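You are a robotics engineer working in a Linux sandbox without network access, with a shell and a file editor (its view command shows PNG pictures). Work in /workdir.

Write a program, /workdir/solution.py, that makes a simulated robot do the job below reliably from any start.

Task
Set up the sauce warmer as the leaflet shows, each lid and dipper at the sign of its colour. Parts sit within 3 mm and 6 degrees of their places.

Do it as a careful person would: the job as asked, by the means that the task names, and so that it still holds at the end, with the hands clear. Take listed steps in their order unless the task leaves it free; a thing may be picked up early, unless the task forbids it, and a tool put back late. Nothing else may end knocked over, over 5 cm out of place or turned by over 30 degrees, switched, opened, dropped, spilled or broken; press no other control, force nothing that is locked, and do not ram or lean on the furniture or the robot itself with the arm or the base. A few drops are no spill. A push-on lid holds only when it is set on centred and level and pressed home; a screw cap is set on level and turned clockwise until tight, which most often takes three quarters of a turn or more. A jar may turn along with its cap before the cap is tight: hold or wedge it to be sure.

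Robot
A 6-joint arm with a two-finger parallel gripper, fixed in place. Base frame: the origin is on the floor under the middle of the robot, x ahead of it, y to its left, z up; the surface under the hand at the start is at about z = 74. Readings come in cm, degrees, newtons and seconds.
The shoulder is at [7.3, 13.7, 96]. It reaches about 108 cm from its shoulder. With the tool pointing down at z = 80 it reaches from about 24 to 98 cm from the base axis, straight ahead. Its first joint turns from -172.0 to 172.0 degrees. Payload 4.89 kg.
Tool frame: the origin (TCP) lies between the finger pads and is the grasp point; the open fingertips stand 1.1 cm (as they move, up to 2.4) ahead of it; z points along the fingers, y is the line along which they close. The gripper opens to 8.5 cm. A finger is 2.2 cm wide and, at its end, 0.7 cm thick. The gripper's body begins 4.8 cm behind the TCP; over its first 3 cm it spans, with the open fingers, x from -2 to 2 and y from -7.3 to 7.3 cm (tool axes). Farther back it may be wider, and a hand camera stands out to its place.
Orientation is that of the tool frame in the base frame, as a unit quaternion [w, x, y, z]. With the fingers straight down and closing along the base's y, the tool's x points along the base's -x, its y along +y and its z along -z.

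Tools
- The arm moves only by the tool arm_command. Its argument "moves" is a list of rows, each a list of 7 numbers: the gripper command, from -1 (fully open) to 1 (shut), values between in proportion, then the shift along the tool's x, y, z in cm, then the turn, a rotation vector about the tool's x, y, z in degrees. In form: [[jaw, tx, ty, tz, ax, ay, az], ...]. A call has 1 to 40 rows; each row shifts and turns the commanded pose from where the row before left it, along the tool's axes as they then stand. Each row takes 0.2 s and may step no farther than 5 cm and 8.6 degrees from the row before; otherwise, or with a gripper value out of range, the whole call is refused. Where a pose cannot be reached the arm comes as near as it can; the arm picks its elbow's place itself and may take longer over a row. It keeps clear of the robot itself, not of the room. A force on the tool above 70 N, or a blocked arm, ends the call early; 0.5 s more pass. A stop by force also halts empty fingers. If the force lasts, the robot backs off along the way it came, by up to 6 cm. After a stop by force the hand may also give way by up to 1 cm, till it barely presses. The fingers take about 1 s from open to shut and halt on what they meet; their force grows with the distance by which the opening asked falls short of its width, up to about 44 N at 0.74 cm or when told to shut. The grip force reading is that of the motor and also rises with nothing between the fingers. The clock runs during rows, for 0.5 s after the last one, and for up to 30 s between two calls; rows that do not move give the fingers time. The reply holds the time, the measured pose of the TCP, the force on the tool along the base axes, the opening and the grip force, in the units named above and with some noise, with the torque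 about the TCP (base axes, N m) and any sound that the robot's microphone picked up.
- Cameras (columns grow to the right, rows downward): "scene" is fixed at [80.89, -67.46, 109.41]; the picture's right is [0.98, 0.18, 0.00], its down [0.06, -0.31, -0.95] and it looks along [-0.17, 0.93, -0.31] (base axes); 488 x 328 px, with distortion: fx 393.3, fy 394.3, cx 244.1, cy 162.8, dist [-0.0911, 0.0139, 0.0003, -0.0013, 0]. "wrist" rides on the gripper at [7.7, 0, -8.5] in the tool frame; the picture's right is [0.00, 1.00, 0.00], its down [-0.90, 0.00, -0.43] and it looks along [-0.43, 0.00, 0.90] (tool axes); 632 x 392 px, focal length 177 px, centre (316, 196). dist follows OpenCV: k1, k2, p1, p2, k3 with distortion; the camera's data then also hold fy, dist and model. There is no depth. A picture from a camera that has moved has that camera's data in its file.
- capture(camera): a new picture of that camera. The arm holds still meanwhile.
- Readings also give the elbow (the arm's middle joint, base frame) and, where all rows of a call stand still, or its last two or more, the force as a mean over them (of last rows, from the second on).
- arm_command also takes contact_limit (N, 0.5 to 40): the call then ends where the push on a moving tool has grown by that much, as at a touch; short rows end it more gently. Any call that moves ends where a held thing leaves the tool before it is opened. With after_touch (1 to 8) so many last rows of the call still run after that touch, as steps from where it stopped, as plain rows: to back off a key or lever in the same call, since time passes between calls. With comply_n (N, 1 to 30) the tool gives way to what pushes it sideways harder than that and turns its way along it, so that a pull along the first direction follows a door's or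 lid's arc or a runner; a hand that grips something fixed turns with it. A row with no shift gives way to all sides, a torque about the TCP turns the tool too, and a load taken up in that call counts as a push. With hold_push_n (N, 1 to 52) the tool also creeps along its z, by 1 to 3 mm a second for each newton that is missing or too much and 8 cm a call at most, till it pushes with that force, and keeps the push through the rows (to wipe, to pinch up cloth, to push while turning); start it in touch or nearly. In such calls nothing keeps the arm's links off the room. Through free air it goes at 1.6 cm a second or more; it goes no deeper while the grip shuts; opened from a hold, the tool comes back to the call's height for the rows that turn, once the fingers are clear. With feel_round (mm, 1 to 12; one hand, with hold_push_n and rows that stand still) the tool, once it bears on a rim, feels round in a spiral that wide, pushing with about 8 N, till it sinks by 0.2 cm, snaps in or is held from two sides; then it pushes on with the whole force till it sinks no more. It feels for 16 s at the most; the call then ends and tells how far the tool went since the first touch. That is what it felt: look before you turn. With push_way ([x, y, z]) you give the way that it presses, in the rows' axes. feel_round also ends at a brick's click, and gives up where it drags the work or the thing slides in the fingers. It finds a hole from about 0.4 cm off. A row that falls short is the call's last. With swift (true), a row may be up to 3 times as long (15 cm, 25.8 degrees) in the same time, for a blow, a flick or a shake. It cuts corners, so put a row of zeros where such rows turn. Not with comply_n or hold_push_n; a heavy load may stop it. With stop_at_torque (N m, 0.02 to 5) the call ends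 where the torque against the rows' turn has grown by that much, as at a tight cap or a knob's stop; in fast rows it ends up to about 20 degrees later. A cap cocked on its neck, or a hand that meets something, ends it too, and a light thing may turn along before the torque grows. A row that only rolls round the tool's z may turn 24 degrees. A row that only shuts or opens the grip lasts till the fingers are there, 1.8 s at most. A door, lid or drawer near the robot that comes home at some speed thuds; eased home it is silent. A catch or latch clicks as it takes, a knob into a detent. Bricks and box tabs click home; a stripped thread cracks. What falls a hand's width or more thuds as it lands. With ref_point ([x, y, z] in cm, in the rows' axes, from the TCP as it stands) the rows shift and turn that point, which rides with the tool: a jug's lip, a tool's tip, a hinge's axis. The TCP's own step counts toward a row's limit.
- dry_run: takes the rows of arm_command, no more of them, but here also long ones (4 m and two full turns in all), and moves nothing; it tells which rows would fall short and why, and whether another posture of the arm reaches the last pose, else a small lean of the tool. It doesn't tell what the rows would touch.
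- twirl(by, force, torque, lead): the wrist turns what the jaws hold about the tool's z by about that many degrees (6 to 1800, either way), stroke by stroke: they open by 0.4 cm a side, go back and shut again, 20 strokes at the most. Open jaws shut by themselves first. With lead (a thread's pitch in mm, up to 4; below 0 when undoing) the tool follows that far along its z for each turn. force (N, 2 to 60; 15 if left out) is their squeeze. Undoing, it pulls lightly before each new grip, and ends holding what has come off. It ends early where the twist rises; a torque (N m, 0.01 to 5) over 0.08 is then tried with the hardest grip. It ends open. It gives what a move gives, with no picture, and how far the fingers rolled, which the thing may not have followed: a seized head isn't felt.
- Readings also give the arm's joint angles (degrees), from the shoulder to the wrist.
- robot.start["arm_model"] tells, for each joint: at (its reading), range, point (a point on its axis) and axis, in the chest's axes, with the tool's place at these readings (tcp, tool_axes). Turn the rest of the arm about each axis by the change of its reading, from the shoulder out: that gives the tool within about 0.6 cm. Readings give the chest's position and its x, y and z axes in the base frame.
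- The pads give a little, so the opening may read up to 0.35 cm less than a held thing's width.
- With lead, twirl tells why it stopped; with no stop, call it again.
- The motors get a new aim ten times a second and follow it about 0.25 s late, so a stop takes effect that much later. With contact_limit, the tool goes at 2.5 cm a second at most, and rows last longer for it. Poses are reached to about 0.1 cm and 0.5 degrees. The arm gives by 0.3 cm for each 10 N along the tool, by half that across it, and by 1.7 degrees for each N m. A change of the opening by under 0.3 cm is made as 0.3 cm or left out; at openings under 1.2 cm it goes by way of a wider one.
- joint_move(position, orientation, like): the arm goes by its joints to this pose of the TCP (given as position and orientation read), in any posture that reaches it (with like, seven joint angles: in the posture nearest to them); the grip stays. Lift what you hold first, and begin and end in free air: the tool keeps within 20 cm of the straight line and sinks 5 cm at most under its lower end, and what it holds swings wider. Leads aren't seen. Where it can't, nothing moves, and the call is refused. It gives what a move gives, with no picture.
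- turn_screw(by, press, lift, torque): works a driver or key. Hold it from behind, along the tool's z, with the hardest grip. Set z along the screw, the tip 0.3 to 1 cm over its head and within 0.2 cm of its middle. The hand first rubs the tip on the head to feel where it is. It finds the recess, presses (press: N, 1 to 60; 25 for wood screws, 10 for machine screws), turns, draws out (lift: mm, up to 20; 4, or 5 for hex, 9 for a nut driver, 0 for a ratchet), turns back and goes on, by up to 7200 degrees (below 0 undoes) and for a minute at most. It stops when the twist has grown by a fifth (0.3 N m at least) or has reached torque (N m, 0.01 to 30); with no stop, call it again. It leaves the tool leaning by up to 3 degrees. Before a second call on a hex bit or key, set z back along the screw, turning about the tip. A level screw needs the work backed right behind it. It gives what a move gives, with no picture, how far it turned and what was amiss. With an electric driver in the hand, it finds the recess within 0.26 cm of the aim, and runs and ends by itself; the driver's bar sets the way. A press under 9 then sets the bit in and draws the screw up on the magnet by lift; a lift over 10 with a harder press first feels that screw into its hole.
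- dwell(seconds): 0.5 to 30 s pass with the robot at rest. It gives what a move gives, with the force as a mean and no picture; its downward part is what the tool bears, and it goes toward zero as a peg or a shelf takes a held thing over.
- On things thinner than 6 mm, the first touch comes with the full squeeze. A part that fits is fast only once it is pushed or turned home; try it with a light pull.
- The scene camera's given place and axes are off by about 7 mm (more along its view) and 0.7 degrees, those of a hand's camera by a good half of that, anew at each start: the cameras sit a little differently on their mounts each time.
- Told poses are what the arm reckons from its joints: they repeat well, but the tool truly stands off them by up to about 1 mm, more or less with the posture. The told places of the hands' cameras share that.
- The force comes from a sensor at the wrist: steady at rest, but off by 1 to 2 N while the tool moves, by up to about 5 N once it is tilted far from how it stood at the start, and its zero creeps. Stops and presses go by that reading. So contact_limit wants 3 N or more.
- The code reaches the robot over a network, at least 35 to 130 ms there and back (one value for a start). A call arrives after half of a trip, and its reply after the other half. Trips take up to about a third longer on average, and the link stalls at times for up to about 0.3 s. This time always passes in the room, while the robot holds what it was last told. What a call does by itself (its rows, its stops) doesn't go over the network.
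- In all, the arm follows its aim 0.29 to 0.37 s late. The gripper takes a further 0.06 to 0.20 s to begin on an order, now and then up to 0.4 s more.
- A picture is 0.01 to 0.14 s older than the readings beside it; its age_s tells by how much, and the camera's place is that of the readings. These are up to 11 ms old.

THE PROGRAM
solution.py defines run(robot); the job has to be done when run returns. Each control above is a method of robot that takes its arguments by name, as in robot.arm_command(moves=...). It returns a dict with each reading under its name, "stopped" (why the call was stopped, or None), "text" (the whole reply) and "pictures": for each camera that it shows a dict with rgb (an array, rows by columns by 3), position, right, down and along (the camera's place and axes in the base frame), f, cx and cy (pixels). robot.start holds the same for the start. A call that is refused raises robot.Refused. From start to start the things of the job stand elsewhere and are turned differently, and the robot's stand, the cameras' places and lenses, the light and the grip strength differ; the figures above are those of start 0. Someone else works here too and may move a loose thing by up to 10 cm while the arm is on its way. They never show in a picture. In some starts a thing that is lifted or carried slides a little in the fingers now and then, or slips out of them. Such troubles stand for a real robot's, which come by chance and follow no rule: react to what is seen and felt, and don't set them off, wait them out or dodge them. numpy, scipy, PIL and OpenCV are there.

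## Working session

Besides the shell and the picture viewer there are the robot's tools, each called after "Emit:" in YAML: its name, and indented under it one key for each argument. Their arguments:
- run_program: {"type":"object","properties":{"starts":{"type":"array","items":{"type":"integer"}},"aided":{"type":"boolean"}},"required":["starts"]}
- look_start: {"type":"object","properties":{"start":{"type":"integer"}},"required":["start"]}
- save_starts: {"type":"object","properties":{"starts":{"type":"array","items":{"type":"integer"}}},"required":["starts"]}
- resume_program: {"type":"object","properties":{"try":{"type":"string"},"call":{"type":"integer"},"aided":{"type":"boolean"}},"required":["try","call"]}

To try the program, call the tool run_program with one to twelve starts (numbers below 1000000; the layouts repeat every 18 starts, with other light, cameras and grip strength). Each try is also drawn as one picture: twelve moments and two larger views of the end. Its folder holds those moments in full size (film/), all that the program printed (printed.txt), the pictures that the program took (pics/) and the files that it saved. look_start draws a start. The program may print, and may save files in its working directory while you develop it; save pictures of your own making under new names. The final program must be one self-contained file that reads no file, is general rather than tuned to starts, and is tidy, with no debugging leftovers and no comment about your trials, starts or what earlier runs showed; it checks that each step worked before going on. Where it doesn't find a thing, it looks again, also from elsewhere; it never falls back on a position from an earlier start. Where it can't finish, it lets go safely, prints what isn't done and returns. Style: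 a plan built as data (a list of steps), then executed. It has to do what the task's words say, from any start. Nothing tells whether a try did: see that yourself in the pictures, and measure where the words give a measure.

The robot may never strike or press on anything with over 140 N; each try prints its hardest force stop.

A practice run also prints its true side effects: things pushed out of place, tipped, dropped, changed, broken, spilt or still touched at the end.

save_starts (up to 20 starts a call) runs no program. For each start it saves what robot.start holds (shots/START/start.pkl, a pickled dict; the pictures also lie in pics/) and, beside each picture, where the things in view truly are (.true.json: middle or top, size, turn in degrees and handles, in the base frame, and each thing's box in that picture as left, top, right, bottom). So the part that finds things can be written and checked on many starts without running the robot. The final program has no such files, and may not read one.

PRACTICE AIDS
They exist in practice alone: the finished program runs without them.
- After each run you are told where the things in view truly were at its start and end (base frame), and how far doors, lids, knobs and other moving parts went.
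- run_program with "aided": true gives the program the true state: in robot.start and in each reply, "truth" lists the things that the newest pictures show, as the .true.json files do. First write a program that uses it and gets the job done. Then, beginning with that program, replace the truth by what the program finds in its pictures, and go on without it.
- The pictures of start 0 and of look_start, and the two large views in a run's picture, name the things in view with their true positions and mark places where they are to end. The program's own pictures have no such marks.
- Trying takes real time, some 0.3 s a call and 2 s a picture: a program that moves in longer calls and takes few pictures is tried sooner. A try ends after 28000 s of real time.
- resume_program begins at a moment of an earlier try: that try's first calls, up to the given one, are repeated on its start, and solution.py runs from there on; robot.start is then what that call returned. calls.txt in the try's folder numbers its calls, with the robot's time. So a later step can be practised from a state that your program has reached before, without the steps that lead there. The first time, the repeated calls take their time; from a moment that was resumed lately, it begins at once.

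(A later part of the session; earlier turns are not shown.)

```bash
cd /workdir && ls && diff -r src src_bak_056 | head -150
```

```text
__pycache__
ba.py
build.sh
dev.py
e056.txt
e1.py
e2.py
e3.py
e4.py
e5.py
ed.py
explib.py
fitshape.py
fs2.py
fs3.py
fs4.py
head.py
lg.sh
lint.py
maxtrouble.txt
mm.py
mont.py
mont2.py
ortho.py
pic.py
pics
plot.py
runs
shots
show.py
solution.py
solution_056.py
src
src_bak_025
src_bak_030
src_bak_031
src_bak_033
src_bak_036
src_bak_038
src_bak_039pre
src_bak_040
src_bak_043
src_bak_044
src_bak_051
src_bak_054
src_bak_056
st.py
start0
sv
t1.py
t10.py
t11.py
t12.py
t13.py
t14.py
t15.py
t16.py
t17.py
t18.py
t19.py
t2.py
t20.py
t21.py
t22.py
t23.py
t24.py
t25.py
t26.py
t27.py
t3.py
t30.py
t31.py
t32.py
t33.py
t34.py
t35.py
t36.py
t37.py
t38.py
t39.py
t4.py
t40.py
t41.py
t42.py
t43.py
t44.py
t45.py
t46.py
t47.py
t48.py
t49.py
t5.py
t50.py
t51.py
t52.py
t53.py
t54.py
t55.py
t56.py
t57.py
t58.py
t59.py
t6.py
t60.py
t61.py
t62.py
t63.py
t64.py
t65.py
t66.py
t67.py
t68.py
t69.py
t7.py
t70.py
t71.py
t72.py
t73.py
t74.py
t75.py
t76.py
t77.py
t78.py
t79.py
t8.py
t80.py
t81.py
t82.py
t83.py
t84.py
t85.py
t86.py
t87.py
t88.py
t89.py
t9.py
up.py
v
y_exp_plate.py
diff -r src/m_worker.py src_bak_056/m_worker.py
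5d4
< LONG_SLIDE = 0.7    # the camera misjudges longer slides by as much as a seat is deep
80c79
<         arm, world, kind = self.arm, self.world, self.world.load.kind
---
>         arm, world = self.arm, self.world
82c81
<         if kind.heavy:
---
>         if world.load.kind.heavy:
91c90
<         if glance.match(held).edges < 0.15 and kind.steady:
---
>         if glance.match(held).edges < 0.15 and world.load.kind.steady:
93d91
<         sunk = (arm.pose @ (world.carried[1] - held))[2, 3]
95,97c93
<         if sunk > LONG_SLIDE and kind.steady and not (kind.heavy or world.grasp.makeshift):
<             raise BadHold("it has slid far in the fingers")
<         glance.view.carried = [(kind.shape, arm.pose @ held)]
---
>         glance.view.carried = [(world.load.kind.shape, arm.pose @ held)]
195c191
<             arm.glide((self.tool_for(goal, HOVER), 0.5), (self.tool_for(goal, -1.7 * HOVER), 0.12), contact_limit=4)
---
>             arm.glide((self.tool_for(goal, HOVER), 0.5), (self.tool_for(goal, -HOVER), 0.12), contact_limit=4)
```

```bash
cd /workdir && grep -n "play" src/*.py | grep -v "x_debug\|y_exp" && cat src/m_worker.py
```

```text
src/b_parts.py:263:    play: float = 0.0       # how far off the middle of its seat it is sure to go in
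src/b_parts.py:295:             blocks(*[(x, 0, 0.6, 11, -1.5, 0) for x in either_way(PITCH / 2)]), entry=1.2, play=0.04,
src/b_parts.py:302:             entry=4.9, drop=0.9, play=0.05),
src/b_parts.py:312:               + all_round([(2.7, 0, 0.4)], both_z, 0.8, 0.5, [0]), entry=0.5, play=0.02, steady=(0, 30, 55))
src/m_worker.py:120:        return nudged(pose, unit(off) * max(norm(off) - self.scout.kinds[step.kind].play, 0),
# ---------------------------------------------------------------------------------- handling

SQUEEZE = 0.8       # the fingers are told to close this much farther than the part is wide
ATTEMPTS = 24
LONG_SLIDE = 0.7    # the camera misjudges longer slides by as much as a seat is deep
TOLERANCE = (0.35, 6.0)     # a part seen farther off its place is taken and put in again


class Worker:
    """Carries out the steps of a plan."""

    def __init__(self, robot, plan):
        self.arm, self.plan = Arm(robot), plan
        self.world = World(self.arm.links)
        self.scout = Scout(self.arm, self.world)

    def part_at(self, step):
        """The thing that sits at a step's place, or None."""
        return next((thing for thing in self.world.things
                     if thing.place is not None and not thing.lost and gap(thing.place, step.place)[0] < 0.01), None)

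    def carriers(self, step):
        return [self.part_at(other) for other in self.plan if other.name in step.onto and self.part_at(other)]

    def undone(self):
        return list(itertools.filterfalse(self.part_at, self.plan))

    def go_to_work(self, ready, *then):
        """Takes the hand to where it is ready to go on to some poses; a retry will shun the last of them."""
        self.world.shunned.append(then[-1])
        travel(self.arm, self.world, ready, then)

    def tool_for(self, pose, over=0.0):
        """The tool's pose that holds the load some way over a pose."""
        return raised(pose @ self.world.grasp.tool, over)

    def holds(self):
        """Whether something keeps the fingers from closing as far as they are told to."""
        return self.arm.opening > max(self.world.grasp.width - SQUEEZE, 0) + 0.15

    def pick(self, transfer):
        """Goes to a part, looks at it from near by, grips it and lifts it."""
        arm, world, thing, grasp = self.arm, self.world, transfer.thing, transfer.grasp
        thing.pose = transfer.source
        arm.set_opening(grasp.opening)
        far, beside, tool = way_in(thing.pose, grasp)
        self.go_to_work(far, beside, *world.way_out(thing, thing.pose, grasp)[::-1], thing.pose @ grasp.tool)
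        self.scout.confirm(thing, arm.look())
        far, beside, tool = way_in(thing.pose, grasp)
        over = TOUCH * grasp.grounded
        arm.glide((raised(far, over), 0.5), (raised(beside, over), 0.4), (raised(tool, over), 0.3), contact_limit=8)
        if gap(arm.pose, raised(tool, over))[0] > 0.4:
            arm.glide((far, 1))
            raise Missing([thing], "the fingers met something")
        if grasp.grounded:
            arm.glide((raised(tool, -0.8), 0.1), contact_limit=3)
        arm.set_opening(grasp.width - SQUEEZE)
        if thing.kind.heavy and grasp.rearing:
            grasp = dataclasses.replace(grasp, tool=inverse(thing.pose) @ arm.pose)
        world.things.remove(thing)
        world.load, world.grasp = thing, grasp
        thing.place = None
        if not self.holds() or arm.opening > grasp.width + 0.4:
            self.release()
            raise Missing([thing], "the fingers did not close on it as they should")
        arm.glide(*[(pose, 0.5) for pose in world.way_up(thing.pose @ grasp.first, thing.pose)])
        self.check_hold(fresh=True)

    def glance(self):
        world = self.world
        if not self.holds():
            raise Trouble("it slipped out of the fingers")
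        return Glance(world.grasp.profile or world.load.kind.shape, self.arm.look(), self.arm.pose, world.bodies())

    def check_hold(self, fresh=False):
        """Sees how the part now sits in the fingers; gives the view.

        The edges behind a part can mislead, so a slide counts only if a second view bears it out.
        """
        arm, world, kind = self.arm, self.world, self.world.load.kind
        held, glance = world.carried[1], self.glance()
        if kind.heavy:
            held = glance.fit(held, give=(0.5, 0.5, 0.5, 5, 5, 5), reaches=(10, 8, 6, 4, 3, 2, 1.5, 1.2))
        else:
            held = glance.fit(held, (0.1, 0.07, 0.02, 1.5, 1.5, 1.5)) if fresh else held
            first, slides = glance, [] if world.grasp.blind else glance.slides(held)
            if likeliest_hold(held, slides, [first]) is not held:
                arm.glide((raised(arm.pose, 1.5), 0.5))
                glance = self.glance()
                held = likeliest_hold(held, slides + glance.slides(held), [first, glance])
        if glance.match(held).edges < 0.15 and kind.steady:
            raise BadHold("it is not to be seen in the fingers")
        sunk = (arm.pose @ (world.carried[1] - held))[2, 3]
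        world.grasp = dataclasses.replace(world.grasp, tool=inverse(held))
        if sunk > LONG_SLIDE and kind.steady and not (kind.heavy or world.grasp.makeshift):
            raise BadHold("it has slid far in the fingers")
        glance.view.carried = [(kind.shape, arm.pose @ held)]
        return glance.view

    def release(self):
        """Opens the fingers and draws the hand back."""
        arm, world = self.arm, self.world
        world.load.pose = arm.pose @ inverse(world.grasp.tool)
        world.things.append(world.load)
        world.load = None
        arm.set_opening(world.grasp.opening)
        arm.glide((arm.pose @ shift(0, 0, -2), 0.4), (arm.pose @ shift(0, 0, -BACK_OFF), 1.5))

    def seat(self, step):
        """The step's place, shifted and turned as far as the parts that carry it force it off."""
        base, pose = self.scout.base.pose, self.scout.base.pose @ step.place
        due, found = [], []
        for carrier in self.carriers(step):
            anchor = np.clip((inverse(carrier.place) @ step.place)[:3, 3], *carrier.kind.shape.bounds)
            due.append(moved(base @ carrier.place, anchor) * (1, 1, 0))
            found.append(moved(carrier.pose, anchor) * (1, 1, 0))
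        if not due:
            return pose
        off = np.mean(found, 0) - np.mean(due, 0)
        return nudged(pose, unit(off) * max(norm(off) - self.scout.kinds[step.kind].play, 0),
                      swing(due[-1] - due[0], found[-1] - found[0]))

    def choose_goal(self, goals):
        best = self.world.best_goal(self.world.load, self.world.grasp, goals, self.arm.pose)
        if best is None:
            raise BadHold("as it is held, it cannot be put down there")
        return best[1]

    def aim(self, step, turned):
        """The part's goal, as a view shows both the part and its seat."""
        view = self.check_hold()
        self.scout.confirm(self.scout.base, view)
        for carrier in self.carriers(step):
            self.scout.refit(carrier, [view])
        return self.seat(step) @ turned

    def line_up(self, step, turned):
        """Brings the part just over its seat; gives its goal."""
        kind = self.world.load.kind
        self.arm.glide((self.tool_for(self.aim(step, turned), kind.entry + HOVER / 2), 0.5))
        goal = self.aim(step, turned)
        foot = kind.shape.outline[kind.shape.outline[:, 2] < 0.01]
        self.arm.settle(self.tool_for(goal, kind.entry + HOVER / 2), moved(self.world.carried[1], foot))
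        return goal

    def lower(self, goal):
        """Lowers the part until it touches, or as far as the fingers have room."""
        depth = (self.tool_for(goal, self.world.load.kind.drop or -0.4) - self.arm.pose)[2, 3]
        self.arm.glide((raised(self.arm.pose, depth), 0.12), contact_limit=4)

    def is_home(self, goal):
        """Whether the part in the hand is down in its seat, by the arm's own reckoning."""
        kind = self.world.load.kind
        x, y, z = (self.arm.pose @ self.world.carried[1] - goal)[:3, 3]
        return np.hypot(x, y) < 0.4 and -0.5 < z - kind.drop < min(0.55 * kind.entry, 0.45)

    def insert(self, step):
        """Carries the part to the step's place, lowers it into its seat and lets it go."""
        arm, thing, kind = self.arm, self.world.load, self.world.load.kind
        goal = self.choose_goal(kind.equivalents(self.seat(step)))
        turned = inverse(self.seat(step)) @ goal
        self.go_to_work(self.tool_for(goal, kind.entry + 2 * HOVER), self.tool_for(goal))
        for attempt in range(4):
            goal = self.line_up(step, turned)
            self.lower(goal)
            if attempt and not self.is_home(goal):
                arm.follow([arm.pose] * 3, hold_push_n=8, feel_round=3, push_way=(-Z @ arm.pose[:3, :3]).tolist())
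                self.check_hold()
            elif not (arm.stopped or kind.drop):
                self.check_hold()
            if self.is_home(goal):
                self.release()
                thing.pose, thing.place = goal, step.place @ turned
                self.world.shunned.clear()
                return
            arm.glide((raised(arm.pose, (self.tool_for(goal, kind.entry + HOVER) - arm.pose)[2, 3]), 0.3))
        raise BadHold("it does not go into its seat")

    def set_down(self, goal):
        """Carries the part to a free spot, lowers it until it touches and leaves it there.

        A heavy part goes down in the reverse of the way in which it would come up.
        """
        arm, world, thing = self.arm, self.world, self.world.load

        def way_down():
            over = world.way_out(thing, goal, world.grasp) if thing.kind.heavy else [self.tool_for(goal, 2 * HOVER)]
            return [*over[::-1], self.tool_for(goal)]
        self.go_to_work(*way_down())
        with contextlib.suppress(BadHold):
            self.check_hold()
        if thing.kind.heavy:
            arm.glide(*[(pose, 0.6) for pose in way_down()])
        else:
            arm.glide((self.tool_for(goal, HOVER), 0.5), (self.tool_for(goal, -1.7 * HOVER), 0.12), contact_limit=4)
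        self.release()
        self.scout.examine(thing, thing.pose, [])
        if thing.lost:
            raise Missing([thing], "it did not stay as it was put down")

    def put_aside(self):
        """Leaves the part in the hand at a free spot, upright if it can be."""
        world, thing = self.world, self.world.load
        for turn, spot in itertools.product([0 * X, *thing.kind.tumbles], world.free_spots(thing)):
            goals = [tipped(thing.kind.shape, rest, world.grasp) for rest in world.resting_poses(thing, turn, spot)]
            if best := world.best_goal(thing, world.grasp, goals, self.arm.pose):
                return self.set_down(best[1])
        raise Trouble("there is no spot to put it down")

    def is_at(self, thing, place):
        off, middle = inverse(self.scout.base.pose @ place) @ thing.pose, thing.kind.shape.middle
        turn = norm(spin_of(off)) if thing.kind.symmetry else angle_between(off[:3, 2], Z)
        return norm(moved(off, middle) - middle) < TOLERANCE[0] and turn < TOLERANCE[1]

    def check_seat(self, thing, views):
        """A part counts as seated only while views, or in doubt nearer ones, show it in its place."""
        there = self.scout.refit(thing, views, (0.1, 0.1, 0.05, 1, 1, 3)) and self.is_at(thing, thing.place)
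        if not there or len(views) > 1 and self.scout.looks_askew(thing, views):
            self.scout.examine(thing, thing.pose, [])
        if not self.is_at(thing, thing.place):
            thing.place = None

    def fetch(self, step):
        """Picks up a part for the step or, if no grasp would bring it there well, moves it to where one will.

        A part that lies loose on the warmer or against it would be in the way of others, so it goes first.
        """
        world, kind, base = self.world, self.scout.kinds[step.kind], self.scout.base
        things = [thing for thing in world.things if thing.kind is kind and thing.place is None]
        warmer = [(base.kind.shape, base.pose)]
        things = [thing for thing in things if touches(kind.shape, thing.pose, warmer)][:1] or things
        goals = kind.equivalents(self.seat(step))
        for leeway in (0, 0.25, 0.5):
            if transfer := world.next_move(things, goals, self.arm.pose, leeway):
                break
        else:
            raise Missing(things, "no grasp is clear")
        self.pick(transfer)
        if not any(transfer.goal is goal for goal in goals):
            self.set_down(transfer.goal)

    def attempt(self, step):
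        if self.world.load and self.world.grasp.makeshift:
            raise BadHold("it is held in a makeshift way")
        if self.world.load:
            self.check_hold()
        else:
            self.fetch(step)
        if self.world.load:
            self.insert(step)
            view = self.arm.look()
            self.scout.refit(self.scout.base, [view])
            self.check_seat(self.part_at(step), [view])

    def inspect(self):
        """Looks at the warmer from all round and from above, and checks every part that is not under another."""
        scout, spot = self.scout, moved(inverse(self.world.board), self.scout.base.middle)
        views = [view for turn in (0, -60, -120, 180, 120, 60) for view in scout.look_at(spot, 27, turn, 25)]
        views += scout.look_at(spot, 33)
        scout.refit(scout.base, views)
        done = list(filter(self.part_at, self.plan))
        for step in done:
            if not any(step.name in other.onto + other.over for other in done):
                self.check_seat(self.part_at(step), views)

    def find(self, thing):
        """Finds a lost thing again. It may have stayed in, or fallen into, a seat or a stand for its kind."""
        places = [step.place for step in self.undone() if step.kind == thing.kind.name]
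        stands = [pose for shape, pose in self.world.stands.values() if shape is thing.kind.stand]
        self.scout.find_again(thing, [self.scout.base.pose @ place for place in places] + stands)
        thing.place = next((turned for place in places for turned in thing.kind.equivalents(place)
                            if self.is_at(thing, turned)), None)

    def recover(self, trouble):
        """Gets rid of a bad hold, and finds again what is no longer where it was."""
        world, load = self.world, self.world.load
        for thing in getattr(trouble, "things", []):
            thing.lost = True
        if load and not self.holds():
            self.release()
            load.lost = True
            if load.kind.heavy:
                self.find(self.scout.base)
            self.find(load)
            self.inspect()
        elif load and isinstance(trouble, BadHold) and not world.grasp.wedging:
            self.put_aside()
        for thing in world.things * 2:
            if thing.lost:
                self.find(thing)

    def build(self):
        """Does the steps in their order, going back to any whose part has left its place."""
        attempts, step, trouble = collections.Counter(), self.plan[0], None
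        while self.undone() and attempts[step] < ATTEMPTS:
            try:
                self.recover(trouble)
                trouble = None
                if self.undone():
                    step = step if self.world.load else self.undone()[0]
                    self.attempt(step)
                if not self.undone():
                    self.inspect()
            except Trouble as error:
                print(f"{step.name}: {error}")
                trouble = error
            attempts[step] += trouble.weight if trouble else 1

    def withdraw(self):
        """Leaves what is still in the hand on the board, and takes the hand up and clear."""
        with contextlib.suppress(Trouble):
            if self.world.load and self.holds():
                self.put_aside()
        if not self.world.load or not self.holds():
            self.arm.set_opening(FULL_OPENING)
        rise = max(self.world.board[2, 3] + 30 - self.arm.pose[2, 3], 0)
        self.arm.glide((self.world.above(self.arm.pose, self.arm.pose[2, 3] + rise), 3))
```

```bash
cd /workdir && cat src/b_parts.py && cat src/p_plan.py src/r_run.py && cat t85.py t88.py && head -20 e056.txt
```

```text
# ------------------------------------------------------------------------------------- parts
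# A shape's origin is the middle of its foot. The base's x runs along it, its signs are at -y.

TABLE_HEIGHT = 74.0
BOARD_SIZE = np.array([88.0, 34.0])
BOARD_THICKNESS = 1.0
COLOURS = ("red", "green", "yellow")
PITCH = 9.0                                  # between the three places of the warmer
DECK = 1.8                                   # height of the base's deck
CANDLE_Y, DIPPER_Y, SIGN_Y = -1.0, 6.4, -7.84
PANEL_X, PANEL_HEIGHT, SIGN_HEIGHT = 14.0, 8.0, 4.38
PLATE_THICKNESS, RIM_THICKNESS, POT_HEIGHT, LID_PLUG = 0.5, 0.3, 5.2, 0.5


def either_way(*values):
    return sorted({sign * value for value in values for sign in (-1, 1)})


def board_shape():
    shape = Shape(step=1.5)
    shape.box(0, 0, *BOARD_SIZE, -BOARD_THICKNESS, 0, "top")
    shape.paint("wood", [(x, y, 0) for x in range(-43, 44, 2) for y in range(-16, 17, 4)])
    shape.paint("grey", [(x, y, 0) for x in range(-48, 49, 2) for y in range(-18, 19, 4)
                         if abs(x) > 44 or abs(y) > 17])
    return shape


def leaflet_shape():
    shape = Shape(step=0.7)
    shape.box(0, 14.85, 42.0, 29.7, -0.3, 0, "top")
    shape.paint("white", [(x, y, 0) for x in np.linspace(-20, 20, 21) for y in (0.5, 1.5)]
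                + [(x, y, 0) for x in either_way(17, 19, 20.5) for y in (3, 5, 7)])
    return shape


def base_shape():
    shape = Shape(step=0.5)
    shape.box(0, 0, 29.87, 17.47, 0, DECK, "top")
    for x in (-PITCH, 0, PITCH):
        for y, inner, top in ((CANDLE_Y, 2.29, 2.4), (DIPPER_Y, 1.89, 2.95)):
            shape.cylinder(x, y, inner + 0.3, DECK, top, "top foot")
            shape.cylinder(x, y, inner, DECK, top, "foot", cut=True)
            shape.circle(x, y, inner, top - 0.09)
        shape.box(x, SIGN_Y, 5.92, 1.21, DECK, 2.96, "top side foot")
        shape.box(x, SIGN_Y, 5.34, 0.6, DECK, 2.96, cut=True)
        shape.rectangle(x, SIGN_Y, 5.32, 0.57, 2.8)
    for x in (-PANEL_X, PANEL_X):
        shape.box(x, CANDLE_Y, 1.19, 9.68, DECK, 3.97, "top side foot")
        shape.box(x, CANDLE_Y, 0.64, 9.16, DECK, 3.97, cut=True)
        shape.rectangle(x, CANDLE_Y, 0.62, 9.14, 3.8)
    shape.paint("grey", [(x, y, DECK) for x in (-13, -4.5, 4.5, 13) for y in (-6.5, -3, 2, 5, 8)])
    return shape


def candle_shape():
    shape = Shape(step=0.25)
    shape.cylinder(0, 0, 2.19, 0, 2.18, "top side foot")
    shape.circle(0, 0, 2.0, 2.18)
    shape.paint("white", np.vstack([ring(8) * 1.6, ring(4) * 0.7]) + (0, 0, 2.17), Z)
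    shape.paint("grey", ring(8) * 1.3, -Z)
    shape.paint_wall("grey", 2.1, (0.6, 1.6), -0.2)
    shape.mark = np.mgrid[-0.5:0.51:0.1, -0.5:0.51:0.1, 2.3:2.4].reshape(3, -1).T, Z
    return shape


def panel_shape(faces=True):
    """Without its faces, only its corners: all that tells its pose when it is seen edge on."""
    shape = Shape(step=0.3)
    shape.box(0, 0, 0.47, 8.94, 0, PANEL_HEIGHT - 0.02)
    shape.box(0, 0, 0.47, 3.96, PANEL_HEIGHT - 0.02, 8.95)
    shape.box(0, 0, 0.47, 3.44, 8.95, 9.19)
    corners = [(4.47, 0), (4.47, 7.98), (1.98, 7.98), (1.72, 9.19)]
    corners += [(-y, z) for y, z in corners[::-1]]
    for y, z in corners:
        shape.edge(np.array([(x, y, z) for x in (-0.1, 0, 0.1)]), X, 0)
    for side in (-1, 1) if faces else ():
        x = 0.23 * side
        shape.line(*[(x, y, z) for y, z in corners + corners[:1]])
        for y in either_way(0.8, 2.4):
            shape.line((x, y - 0.19, 2.84), (x, y - 0.19, 6.34), (x, y + 0.19, 6.34),
                       (x, y + 0.19, 2.84), (x, y - 0.19, 2.84), facing=side * X)
    shape.paint("grey", [(0, y, 8.0) for y in either_way(2.6, 3.3, 4)] + [(0, y, 9.1) for y in (-1.3, 0, 1.3)], Z)
    for side in (X, -X):
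        shape.paint("grey", [(0, y, z) for y in (-3.5, 0, 3.5) for z in (1.2, 4.5, 7.2)], side)
    return shape


def plate_shape():
    shape = Shape(step=0.45)
    shape.box(0, 0, 30.46, 9.43, 0, PLATE_THICKNESS, "sheet")
    for x in (-PITCH, 0, PITCH):
        shape.cylinder(x, 0, 3.7, 0, PLATE_THICKNESS, "sheet", cut=True)
    for x in (-PANEL_X, PANEL_X):
        shape.box(x, 0, 0.65, 4.19, 0, PLATE_THICKNESS, "sheet", cut=True)
    shape.paint("grey", [(x, y, PLATE_THICKNESS) for x in (-13, -4.5, 4.5, 13) for y in (-3.5, 3.5)])
    return shape


def pot_shape():
    shape = Shape(step=0.3)
    shape.cylinder(0, 0, 4.17, POT_HEIGHT - RIM_THICKNESS, POT_HEIGHT - 0.02, "sheet")
    shape.cylinder(0, 0, 3.58, 0, POT_HEIGHT - RIM_THICKNESS, "side")
    shape.cylinder(0, 0, 3.43, 0.15, POT_HEIGHT - 0.02, "top foot", cut=True)
    shape.circle(0, 0, 3.58, 0, facing=-Z)
    shape.paint("grey", np.vstack([ring(12) * 3.8, ring(4) * 2]) + (0, 0, POT_HEIGHT - 0.05), Z)
    shape.paint("grey", ring(8) * 2.5, -Z)
    shape.paint_wall("grey", 3.5, (1.2, 3.6), -0.2)
    return shape


def lid_shape(colour):
    shape = Shape(step=0.25)
    shape.cylinder(0, 0, 3.25, 0, LID_PLUG)
    shape.cylinder(0, 0, 4.1, LID_PLUG, 0.8, "sheet")
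    shape.cylinder(0, 0, 1.06, 0.8, 3.1, "top side foot")
    shape.dye(colour)
    shape.paint(colour, [(x, y, z) for x, y, _ in ring(4) * 0.6 for z in (1.5, 2.7)], Z)
    shape.paint_wall(colour, 0.6, (1.5, 2.7), 0.5)
    shape.paint("grey", ring(12) * 3.5 + (0, 0, 0.8))
    return shape


def dipper_shape(colour):
    """The stem stands on the cup's +y side."""
    shape = Shape(step=0.25)
    shape.cylinder(0, 0, 1.78, 0, 3.0, "side")
    shape.cylinder(0, 0, 1.62, 0.15, 3.0, cut=True)
    shape.circle(0, 0, 1.65, 3.0, Z)
    shape.circle(0, 0, 1.78, 0, -Z)
    for z in (0, 3.0):
        shape.circle(0, 0, 1.78, z, -Z, flare=1)
    shape.box(0, 1.5, 0.98, 0.22, 3.05, 10.0, "side")
    shape.box(0, 1.5, 1.48, 1.06, 10.08, 13.92, "top side foot")
    shape.dye(colour)
    shape.paint(colour, [(x, 1.5, z) for x in (-0.35, 0.35) for z in (10.7, 11.6, 12.5, 13.4)])
    return shape


def sign_shape(colour):
    shape = Shape(step=0.25)
    shape.box(0, 0, 5.14, 0.47, 0, SIGN_HEIGHT, "top side foot")
    shape.dye(colour)
    shape.paint(colour, [(x, 0, z) for x in (-2.2, -1.1, 0, 1.1, 2.2) for z in (4.0, 3.5, 1.6)])
    shape.mark = np.mgrid[-2:2.01:0.1, 0:1, 2.6:3.51:0.15].reshape(3, -1).T, 0 * X
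    return shape


def blocks(*boxes):
    shape = Shape()
    for box in boxes:
        shape.box(*box)
    return shape


def slotted(length, width, height):
    """A stand for a sheet."""
    shape = blocks((0, 0, length, width, 0, height))
    shape.box(0, 0, length - 0.65, width - 0.65, 0, height, cut=True)
    return shape


def table_shape():
    """The board and the table, sunk a little under what lies on them, and the wall, in the board's frame."""
    return blocks((0, 0, *BOARD_SIZE, -2, -0.1), (0, 20, 146, 79, -5, -0.1 - BOARD_THICKNESS),
                  (0, 62, 200, 8, -5, 80))


@dataclass(frozen=True, eq=False)
class Grasp:
    """A way to hold a part: the tool's pose in the part's frame."""
    tool: np.ndarray
    width: float
    cost: float
    sidle: float = 0.0              # the fingers come in from this far along the tool's x
    wedging: tuple = ()             # the tool's poses from closing the fingers on, if it then leans over
    grounded: bool = False          # the fingertips go down to what the part lies on
    rearing: tuple = ()             # the part is first turned up: about which point, and which way then points up
    makeshift: bool = False         # it is not sure enough to put the part into its seat
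    blind: bool = False             # the camera cannot tell how the part slides in it
    profile: Shape = None           # what shows of the part in the fingers, if that is not its shape

    @property
    def first(self):
        """The tool's pose in which the fingers close."""
        return self.wedging[0] if self.wedging else self.tool

    @property
    def opening(self):
        return min(self.width + (0.95 if self.grounded else 1.2), FULL_OPENING)


def grasps(points, closings, width, leans, depths, cost=0.0, sidles=(0.0,), **traits):
    """Grasps from above, leaning about the closing line, with the tips some depth past a point."""
    result = []
    for point, closing, lean, sidle in itertools.product(points, closings, leans, sidles):
        axes, along = np.eye(4), -X if closing[2] else -Z
        axes[:3, :3] = np.c_[cross(closing, along), closing, along]
        result += [Grasp(shift(point) @ axes @ spin(lean * Y) @ shift(0, 0, depth - fingertip(width)),
                         width, cost + min(abs(lean), 75) / 50 + 0.7 * rank, sidle, **traits)
                   for rank, depth in enumerate(depths)]
    return result


def all_round(points, closings, width, depth, leans=range(-180, 180, 20), **traits):
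    """Grasps that only serve to get a part out of an awkward place."""
    return grasps(points, closings, width, leans, (depth,), 1.5, makeshift=True, **traits)


def flat_grasps(height, closings, width, leans, **traits):
    """Grasps on the edges of a sheet that lies flat: the fingers' lowest corners are at its far face."""
    result = []
    for grasp in grasps([0 * X], closings, width, either_way(*leans), (0,), 2, grounded=True, **traits):
        down = unit(grasp.tool[:3, 2] * (1, 1, 0))
        corners = moved(grasp.tool, [(x, 0, fingertip(width)) for x in (-1.1, 1.1)])
        lowest = corners[(corners @ (down + 0.01 * Z)).argmax()]
        result.append(dataclasses.replace(grasp, tool=shift(0.1 * down + height * Z - lowest) @ grasp.tool))
    return result


def sign_grasps():
    """Seen at a flat angle, a sign's face is a mirror and its foot does not show; such grasps cost more."""
    ends = X, -X
    result = (grasps([(0, 0, 3.4)], ends, 5.2, either_way(*range(0, 100, 12)), (1.4, 0.9))
              + grasps(np.outer((0.8, 2.0, 3.2), Z), ends, 5.2, either_way(*range(45, 181, 15)), (0.3,), cost=0.5)
              + flat_grasps(3.4, ends, 5.2, (35, 48, 60, 90, 115)))
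    sights = [abs(unit(moved(grasp.tool, CAMERA_IN_TOOL[:3, 3]))[1]) for grasp in result]
    return ([dataclasses.replace(grasp, cost=grasp.cost + 2 * ramp(sight, 0.38, 0.28))
             for grasp, sight in zip(result, sights)]
            + all_round([(0, 0, 2.2)], (Z, -Z), 4.38, 0.3, either_way(90), grounded=True)
            + all_round([(0, 0, 2.2)], (Y, -Y), 0.5, -0.8, range(-180, 180, 30)))


def plate_grasps():
    """The plate is too wide for the fingers, and too heavy to stay level when pinched off its middle.

    So a bridge between its holes is pinched and raised and, while the far end still rests, the hand
    leans over until one finger is under the bridge and the other on top. Where there is no room
    under the plate for that, it is raised on its far end until it is steep enough to hang in the pinch.
    """
    result = []
    for side in (-1, 1):
        bridge = np.array([side * PITCH / 2, 0, PLATE_THICKNESS / 2])
        result += grasps([bridge], (X, -X), 1.45, [0], (0.25,), cost=3, grounded=True, makeshift=True,
                         rearing=(-side * 15.23 * X, moved(spin(side * 58 * Y), Z)))
        for grasp in grasps([bridge], (X, -X), 1.45, [0], (1.35,)):
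            *path, tool = [nudged(shift(-0.5 * Z) @ grasp.tool, lift * Z, -lean * side * Y, bridge)
                           for lift, lean in ((2.0, 13), (2.7, 26), (2.7, 55), (0, 43))]
            result.append(dataclasses.replace(grasp, tool=tool, wedging=(grasp.tool, *path), grounded=True))
    return result


@dataclass(frozen=True, eq=False)
class Kind:
    name: str
    shape: Shape
    symmetry: int           # so many turns about its z leave it the same; 0 if it is round
    rests: tuple            # how it may stand: (turn, heights of its lowest point over the board)
    tumbles: tuple = ()     # the turns in which it may lie after a fall, the handiest first
    grasps: tuple = ()
    stand: Shape = None     # what holds it up at the start
    entry: float = 0.0      # how deep it goes into its seat
    drop: float = 0.0       # how far over its seat the fingers have to let it go
    play: float = 0.0       # how far off the middle of its seat it is sure to go in
    steady: tuple = (0,)    # the tilts at which it can be let go on the board, to end up standing
    heavy: bool = False     # it sags in the fingers, shoves what it falls on, and is put down only on its stand

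    def equivalents(self, pose):
        """The poses that are the same as one, for all that shows."""
        return [pose @ spin(turn * Z) for turn in range(0, 360, 360 // (self.symmetry or 24))]

    @property
    def falls(self):
        """The rests in which it may lie on the board or the table."""
        return tuple((turn, [height]) for turn in self.tumbles for height in (0, -BOARD_THICKNESS))

    def slants(self):
        """Turns in which it may lie or lean on other things after a fall, unless they are too many to try."""
        rolls = range(0, 360 // self.symmetry, 45) if self.symmetry else [0]
        leaning = [spin_of(spin(tilt * X) @ spin(roll * Z)) for tilt in range(20, 180, 25) for roll in rolls]
        return [0 * X, *self.tumbles, *leaning] if self.tumbles and self.symmetry != 1 and not self.heavy else []


def make_kinds():
    on_board, on_table = (0 * X, [0.0]), (0 * X, [-BOARD_THICKNESS])

    def anywhere(tilt):
        return on_board, on_table, (tilt * X, [-BOARD_THICKNESS])
    rolled = [spin_of(spin((94.5 + 6.5 * np.cos(np.radians(roll))) * X) @ spin(roll * Z))
              for roll in range(0, 360, 40)]
    both_x, both_y, both_z, edge_on = (X, -X), (Y, -Y), (Z, -Z), panel_shape(faces=False)
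    kinds = [
        Kind("leaflet", leaflet_shape(), 1, ((60 * X, [-0.8]),), stand=blocks((0, 14, 41.6, 27, -15, -0.3))),
        Kind("base", base_shape(), 1, (on_board,)),
        Kind("plate", plate_shape(), 2, ((0 * X, [1.5]),), (0 * X,), plate_grasps(),
             blocks(*[(x, 0, 0.6, 11, -1.5, 0) for x in either_way(PITCH / 2)]), entry=1.2, play=0.04,
             heavy=True),
        Kind("pot", pot_shape(), 0, anywhere(15), (-97 * Y, 180 * Y),
             grasps([(0, 0, 5.05)], [Y], 8.3, either_way(0, 12, 24, 36), (0.8,), sidles=(-3, 3))
             + grasps([(0, 0, 2.0)], [Y], 7.16, either_way(*range(60, 181, 15)), (0.8,), cost=1)
             + all_round([(2.6, 0, 2.6)], both_z, 5.2, 0.8, [0])
             + all_round([(3.8, 0, 5.05)], both_x, 0.74, 0.8, either_way(0, 25, 50)),
             entry=4.9, drop=0.9, play=0.05),
        Kind("candle", candle_shape(), 0, anywhere(19), (-90 * Y, 180 * Y),
             grasps([(0, 0, 1.75)], [Y], 4.38, either_way(0, 12, 24, 36, 48, 60), (0.8, 0.45))
             + grasps([(0, 0, 1.0)], [Y], 4.38, either_way(*range(75, 181, 15)), (0.6, 0), cost=1)
             + all_round([(1.2, 0, 1.1)], both_z, 2.18, 0.6, [0]), entry=0.6),
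        *(Kind(f"{colour} lid", lid_shape(colour), 0, anywhere(15), (-141 * Y, 180 * Y),
               grasps([(0, 0, 2.4)], [Y], 2.2, either_way(0, 12, 24, 36, 48), (1.15, 0.7))
               + all_round([(0, 0, 2.2)], [Y], 2.2, 0.6, either_way(60, 75, 90, 105))
               + all_round([(0, 0, 0.65)], [Y], 8.2, 0.8, either_way(*range(45, 136, 15)))
               + all_round([(0, 0, 0.65)], [Y], 8.2, 0.8, either_way(150, 165, 180), sidles=(-3, 3))
               + all_round([(2.7, 0, 0.4)], both_z, 0.8, 0.5, [0]), entry=0.5, play=0.02, steady=(0, 30, 55))
          for colour in COLOURS),
        *(Kind(f"{colour} sign", sign_shape(colour), 2, (on_board,), (90 * X,), sign_grasps(),
               slotted(6.1, 1.3, 1.25), entry=1.2)
          for colour in COLOURS),
        *(Kind(f"{colour} dipper", dipper_shape(colour), 1, (on_board, on_table), rolled,
               grasps([(0, 1.5, 12.2)], both_y, 1.2, either_way(0, 15, 30, 45, 60), (1.5,))
               + grasps([(0, 1.5, 12.2)], both_x, 1.6, either_way(0, 15, 30, 45, 60), (1.5,))
               + grasps([(0, 0, 1.8)], ring(24), 3.6, either_way(40, 50, 62, 75, 90, 105, 120), (0.6,),
                        makeshift=True, blind=True)
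               + all_round([(0, -0.4, 1.5)], both_z, 3.0, 0.5)
               + all_round([(0, 1.5, 5.5), (0, 1.5, 8)], both_x, 0.98, 0.5, either_way(60, 90, 120))
               + all_round([(0, 1.5, 12)], both_x, 1.6, 0.3, either_way(75, 90, 110, 130))
               + all_round([(0, 1.5, 12)], both_y, 1.2, 0.3, either_way(75, 90, 110, 130)),
               entry=1.2)
          for colour in COLOURS),
        Kind("panel", panel_shape(), 2, (on_board,), (90 * Y,),
             grasps([(0, 0, 8.0)], both_x, 0.5, either_way(0, 15, 30, 45), (1.5,), profile=edge_on)
             + grasps([(0, y, 7.0) for y in either_way(2.8)], both_x, 0.5, either_way(*range(0, 61, 15)), (1.5,),
                      cost=1, profile=edge_on)
             + flat_grasps(8.8, both_y, 3.96, (35, 45, 55), rearing=(0 * X, Z))
             + all_round([(0, y, 4.0) for y in either_way(3.3)], both_z, 7.98, 0.3, (0, 180), grounded=True)
             + all_round([(0, y, 4.0) for y in either_way(3.3)], both_z, 7.98, 0.3, range(-180, 180, 30))
             + all_round([(0, y, z) for y in (-3.2, 0, 3.2) for z in (1.2, 4, 6.8)], both_x, 0.5, 0,
                         range(-180, 180, 30)),
             slotted(1.3, 9.9, 1.6), entry=2.2, steady=())]
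    return {kind.name: kind for kind in kinds}


# -------------------------------------------------------------------------------------- plan

@dataclass(frozen=True, eq=False)
class Step:
    """One part to put in its place, given in the frame of the warmer's base."""
    name: str
    kind: str
    place: np.ndarray
    onto: tuple = ()        # the steps whose parts carry this one; without any, the base does
    over: tuple = ()        # other steps whose parts it covers


def make_plan():
    """The leaflet's steps. Seen from the signs, its colours run yellow, green, red."""
    places = (("left", -PITCH, "yellow"), ("middle", 0, "green"), ("right", PITCH, "red"))
    plate_top = DECK + PANEL_HEIGHT + PLATE_THICKNESS
    pot_top = plate_top + RIM_THICKNESS
    return [
        *(Step(f"{side} candle", "candle", shift(x, CANDLE_Y, DECK)) for side, x, _ in places),
        Step("left panel", "panel", shift(-PANEL_X, CANDLE_Y, DECK)),
        Step("right panel", "panel", shift(PANEL_X, CANDLE_Y, DECK)),
        Step("top plate", "plate", shift(0, CANDLE_Y, DECK + PANEL_HEIGHT), ("left panel", "right panel"),
             tuple(f"{side} candle" for side, _, _ in places)),
        *(Step(f"{side} pot", "pot", shift(x, CANDLE_Y, pot_top - POT_HEIGHT), ("top plate",))
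          for side, x, _ in places),
        *(Step(f"{colour} lid", f"{colour} lid", shift(x, CANDLE_Y, pot_top - LID_PLUG), (f"{side} pot",))
          for side, x, colour in places),
        *(Step(f"{colour} dipper", f"{colour} dipper", shift(x, DIPPER_Y, DECK)) for _, x, colour in places),
        *(Step(f"{colour} sign", f"{colour} sign", shift(x, SIGN_Y, DECK)) for _, x, colour in places)]


def run(robot):
    plan = make_plan()
    worker = Worker(robot, plan)
    try:
        worker.scout.find_all(collections.Counter(step.kind for step in plan))
        worker.build()
    except (Trouble, robot.Refused) as error:
        print("giving up:", error)
    worker.withdraw()
    undone = [step.name for step in worker.undone()]
    print("not done: " + ", ".join(undone) if undone else "the warmer is set up")
# true seating errors at the last check of each part, over runs
import re,glob,sys,collections,numpy as np
N={'candle':(-1,2.9),'pot':(-1,8.0),'lid':(-1,11.6),'dipper':(6.55,8.8),'sign':(-7.84,4.0)}
R=collections.defaultdict(list)
for d in sorted(glob.glob('runs/0*_start*/')):
    if int(d[5:8])<int(sys.argv[1]): continue
    try: L=open(d+'log.txt').read().split('\n')
    except: continue
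    last={}
    for l in L:
        m=re.search(r'SITS (.*?) True.*tilt (\S+) inbase \[(.*?)\]',l)
        if m:
            p=np.array(m[3].split(),float); k=m[1].split()[-1]; i=round(p[0]/9)
            if k in N: last[k,i]=(p-(9*i,*N[k]),float(m[2]))
    for (k,i),(e,t) in last.items():
        rel=e-last['pot',i][0] if k=='lid' and ('pot',i) in last else e
        R[k].append((np.linalg.norm(e),np.linalg.norm(rel),t,d[5:-1],i,e.round(2)))
for k,v in R.items():
    a=np.array([x[:3] for x in v]); print(k,len(v),'median',np.median(a,0).round(2),'90%',np.percentile(a,90,0).round(2))
    for x in sorted(v,key=lambda x:-max(x[0],x[1]))[:6]: print('    ',round(x[0],2),round(x[1],2),*x[2:])
# errors of true end positions in the base's frame. rows: start, base x y yaw, then x y of: 3 lids, 3 dippers(+yaw), 3 signs(+yaw) (yellow, green, red), pots, candles
import numpy as np,sys
from scipy.optimize import least_squares
for row in open(sys.argv[1]):
    s,b,l,d,g,p,c=[np.array(x.split(),float) for x in row.split('|')]
    l,d,g,p,c=l.reshape(3,2),d.reshape(3,3),g.reshape(3,3),p.reshape(-1,2),c.reshape(-1,2)
    def loc(P,a): a=np.radians(a); return (P-b[:2])@np.array([[np.cos(a),-np.sin(a)],[np.sin(a),np.cos(a)]])
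    X=np.array([-9,0,9]); N=lambda y:np.c_[X,[y]*3]
    a=min(b[2]+np.linspace(-.5,.5,21),key=lambda a:((loc(g[:,:2],a)-N(-7.84))**2).sum()+((loc(d[:,:2],a)-N(6.55))**2).sum())
    def near(P): Q=loc(P,a); return max([np.linalg.norm(q-N(-1),axis=1).min() for q in Q],default=np.nan)
    e=lambda P,y:np.linalg.norm(loc(P,a)-N(y),axis=1).max()
    print(int(s[0]),f'lid {e(l,-1):.2f} dipper {e(d[:,:2],6.55):.2f} sign {e(g[:,:2],-7.84):.2f} pot {near(p):.2f} candle({len(c)}) {near(c):.2f} lid-pot {max(np.linalg.norm(p-q,axis=1).min() for q in l):.2f}',
      f'yaw dipper {abs((d[:,2]-b[2]+180)%360-180).max():.0f} sign {abs((g[:,2]-b[2]+90)%180-90).max():.0f}')
53|59.2 30.0 -56|53.5 37.0 58.3 29.5 63.3 22.0|59.6 41.1 -56 64.6 33.7 -56 69.7 26.2 -56|47.7 33.1 123 52.7 25.7 -56 57.7 18.2 -56|53.5 37.0 58.4 29.5 63.3 22.0|63.3 22.0 58.4 29.5 53.4 36.9
54|50.9 28.7 133|57.7 22.6 51.7 29.3 45.4 36.0|52.3 17.6 133 46.1 24.3 132 40.1 30.8 133|62.8 27.3 133 56.6 34.0 -47 50.5 40.6 -47|45.5 35.9 57.7 22.6 51.7 29.3|57.7 22.7 51.7 29.4 45.5 35.9
55|45.5 -23.5 -90|44.6 -14.4 44.4 -23.4 44.4 -32.5|52.1 -14.5 -90 52.1 -23.4 -90 52.1 -32.4 -90|37.7 -14.5 90 37.7 -23.5 -90 37.7 -32.5 90|44.4 -32.5 44.6 -14.4 44.4 -23.4|44.5 -14.6 44.4 -32.5 44.4 -23.5
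56|61.6 30.1 -55|55.7 36.9 60.6 29.5 65.9 22.1|61.9 41.2 -55 67.0 33.9 -55 72.2 26.5 -56|50.1 33.1 -55 55.2 25.7 -55 60.4 18.2 -55|55.8 36.9 65.9 22.1 60.6 29.4|
57|62.9 29.7 -45|55.9 35.5 62.2 29.0 68.7 22.6|61.2 40.7 -45 67.5 34.3 -45 73.9 28.0 -44|51.1 30.6 135 57.4 24.2 -45 63.7 17.8 -45|62.2 29.0 68.7 22.7 55.9 35.5|62.2 29.0 68.7 22.6 55.9 35.3
58|59.9 23.3 -44|52.7 28.9 59.2 22.6 65.7 16.3|58.1 34.3 -44 64.6 27.9 -45 71.0 21.8 -44|48.0 24.0 -44 54.5 17.7 -44 61.0 11.4 -44|59.2 22.6 52.8 28.8 65.6 16.3|59.3 22.5 52.8 28.8 65.7 16.4
59|57.5 21.2 -46|50.4 26.9 56.8 20.4 63.2 14.1|55.8 32.3 -45 62.1 25.8 -45 68.5 19.4 -46|45.6 22.2 -46 51.8 15.8 -46 58.1 9.3 -46|63.1 14.1 56.8 20.4 50.4 26.9|56.7 20.6 50.5 27.1
60|58.2 12.1 -45|51.1 17.9 57.4 11.5 63.9 5.1|56.3 23.1 -46 62.8 16.8 -45 69.3 10.4 -46|46.3 12.9 135 52.7 6.5 -45 59.1 0.2 -45|63.9 5.1 57.3 11.4 51.1 17.9|57.5 11.3 51.1 17.7
61|56.3 14.3 -46|49.3 20.1 55.6 13.6 61.9 7.3|54.9 25.4 -46 61.1 18.9 -46 67.3 12.3 -46|44.5 15.3 -46 50.7 8.9 -46 56.9 2.4 -46|61.8 7.3 49.3 20.1 55.6 13.6|61.9 7.0 49.4 20.2 55.6 13.7
62|50.8 26.3 -45|43.7 32.0 50.0 25.7 56.4 19.4|49.0 37.4 -45 55.4 31.0 -45 61.8 24.7 -45|38.9 27.1 -45 45.3 20.8 -45 51.8 14.4 -44|43.7 32.0 56.4 19.4 50.1 25.7|43.7 32.0 50.2 25.6 56.5 19.4
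```

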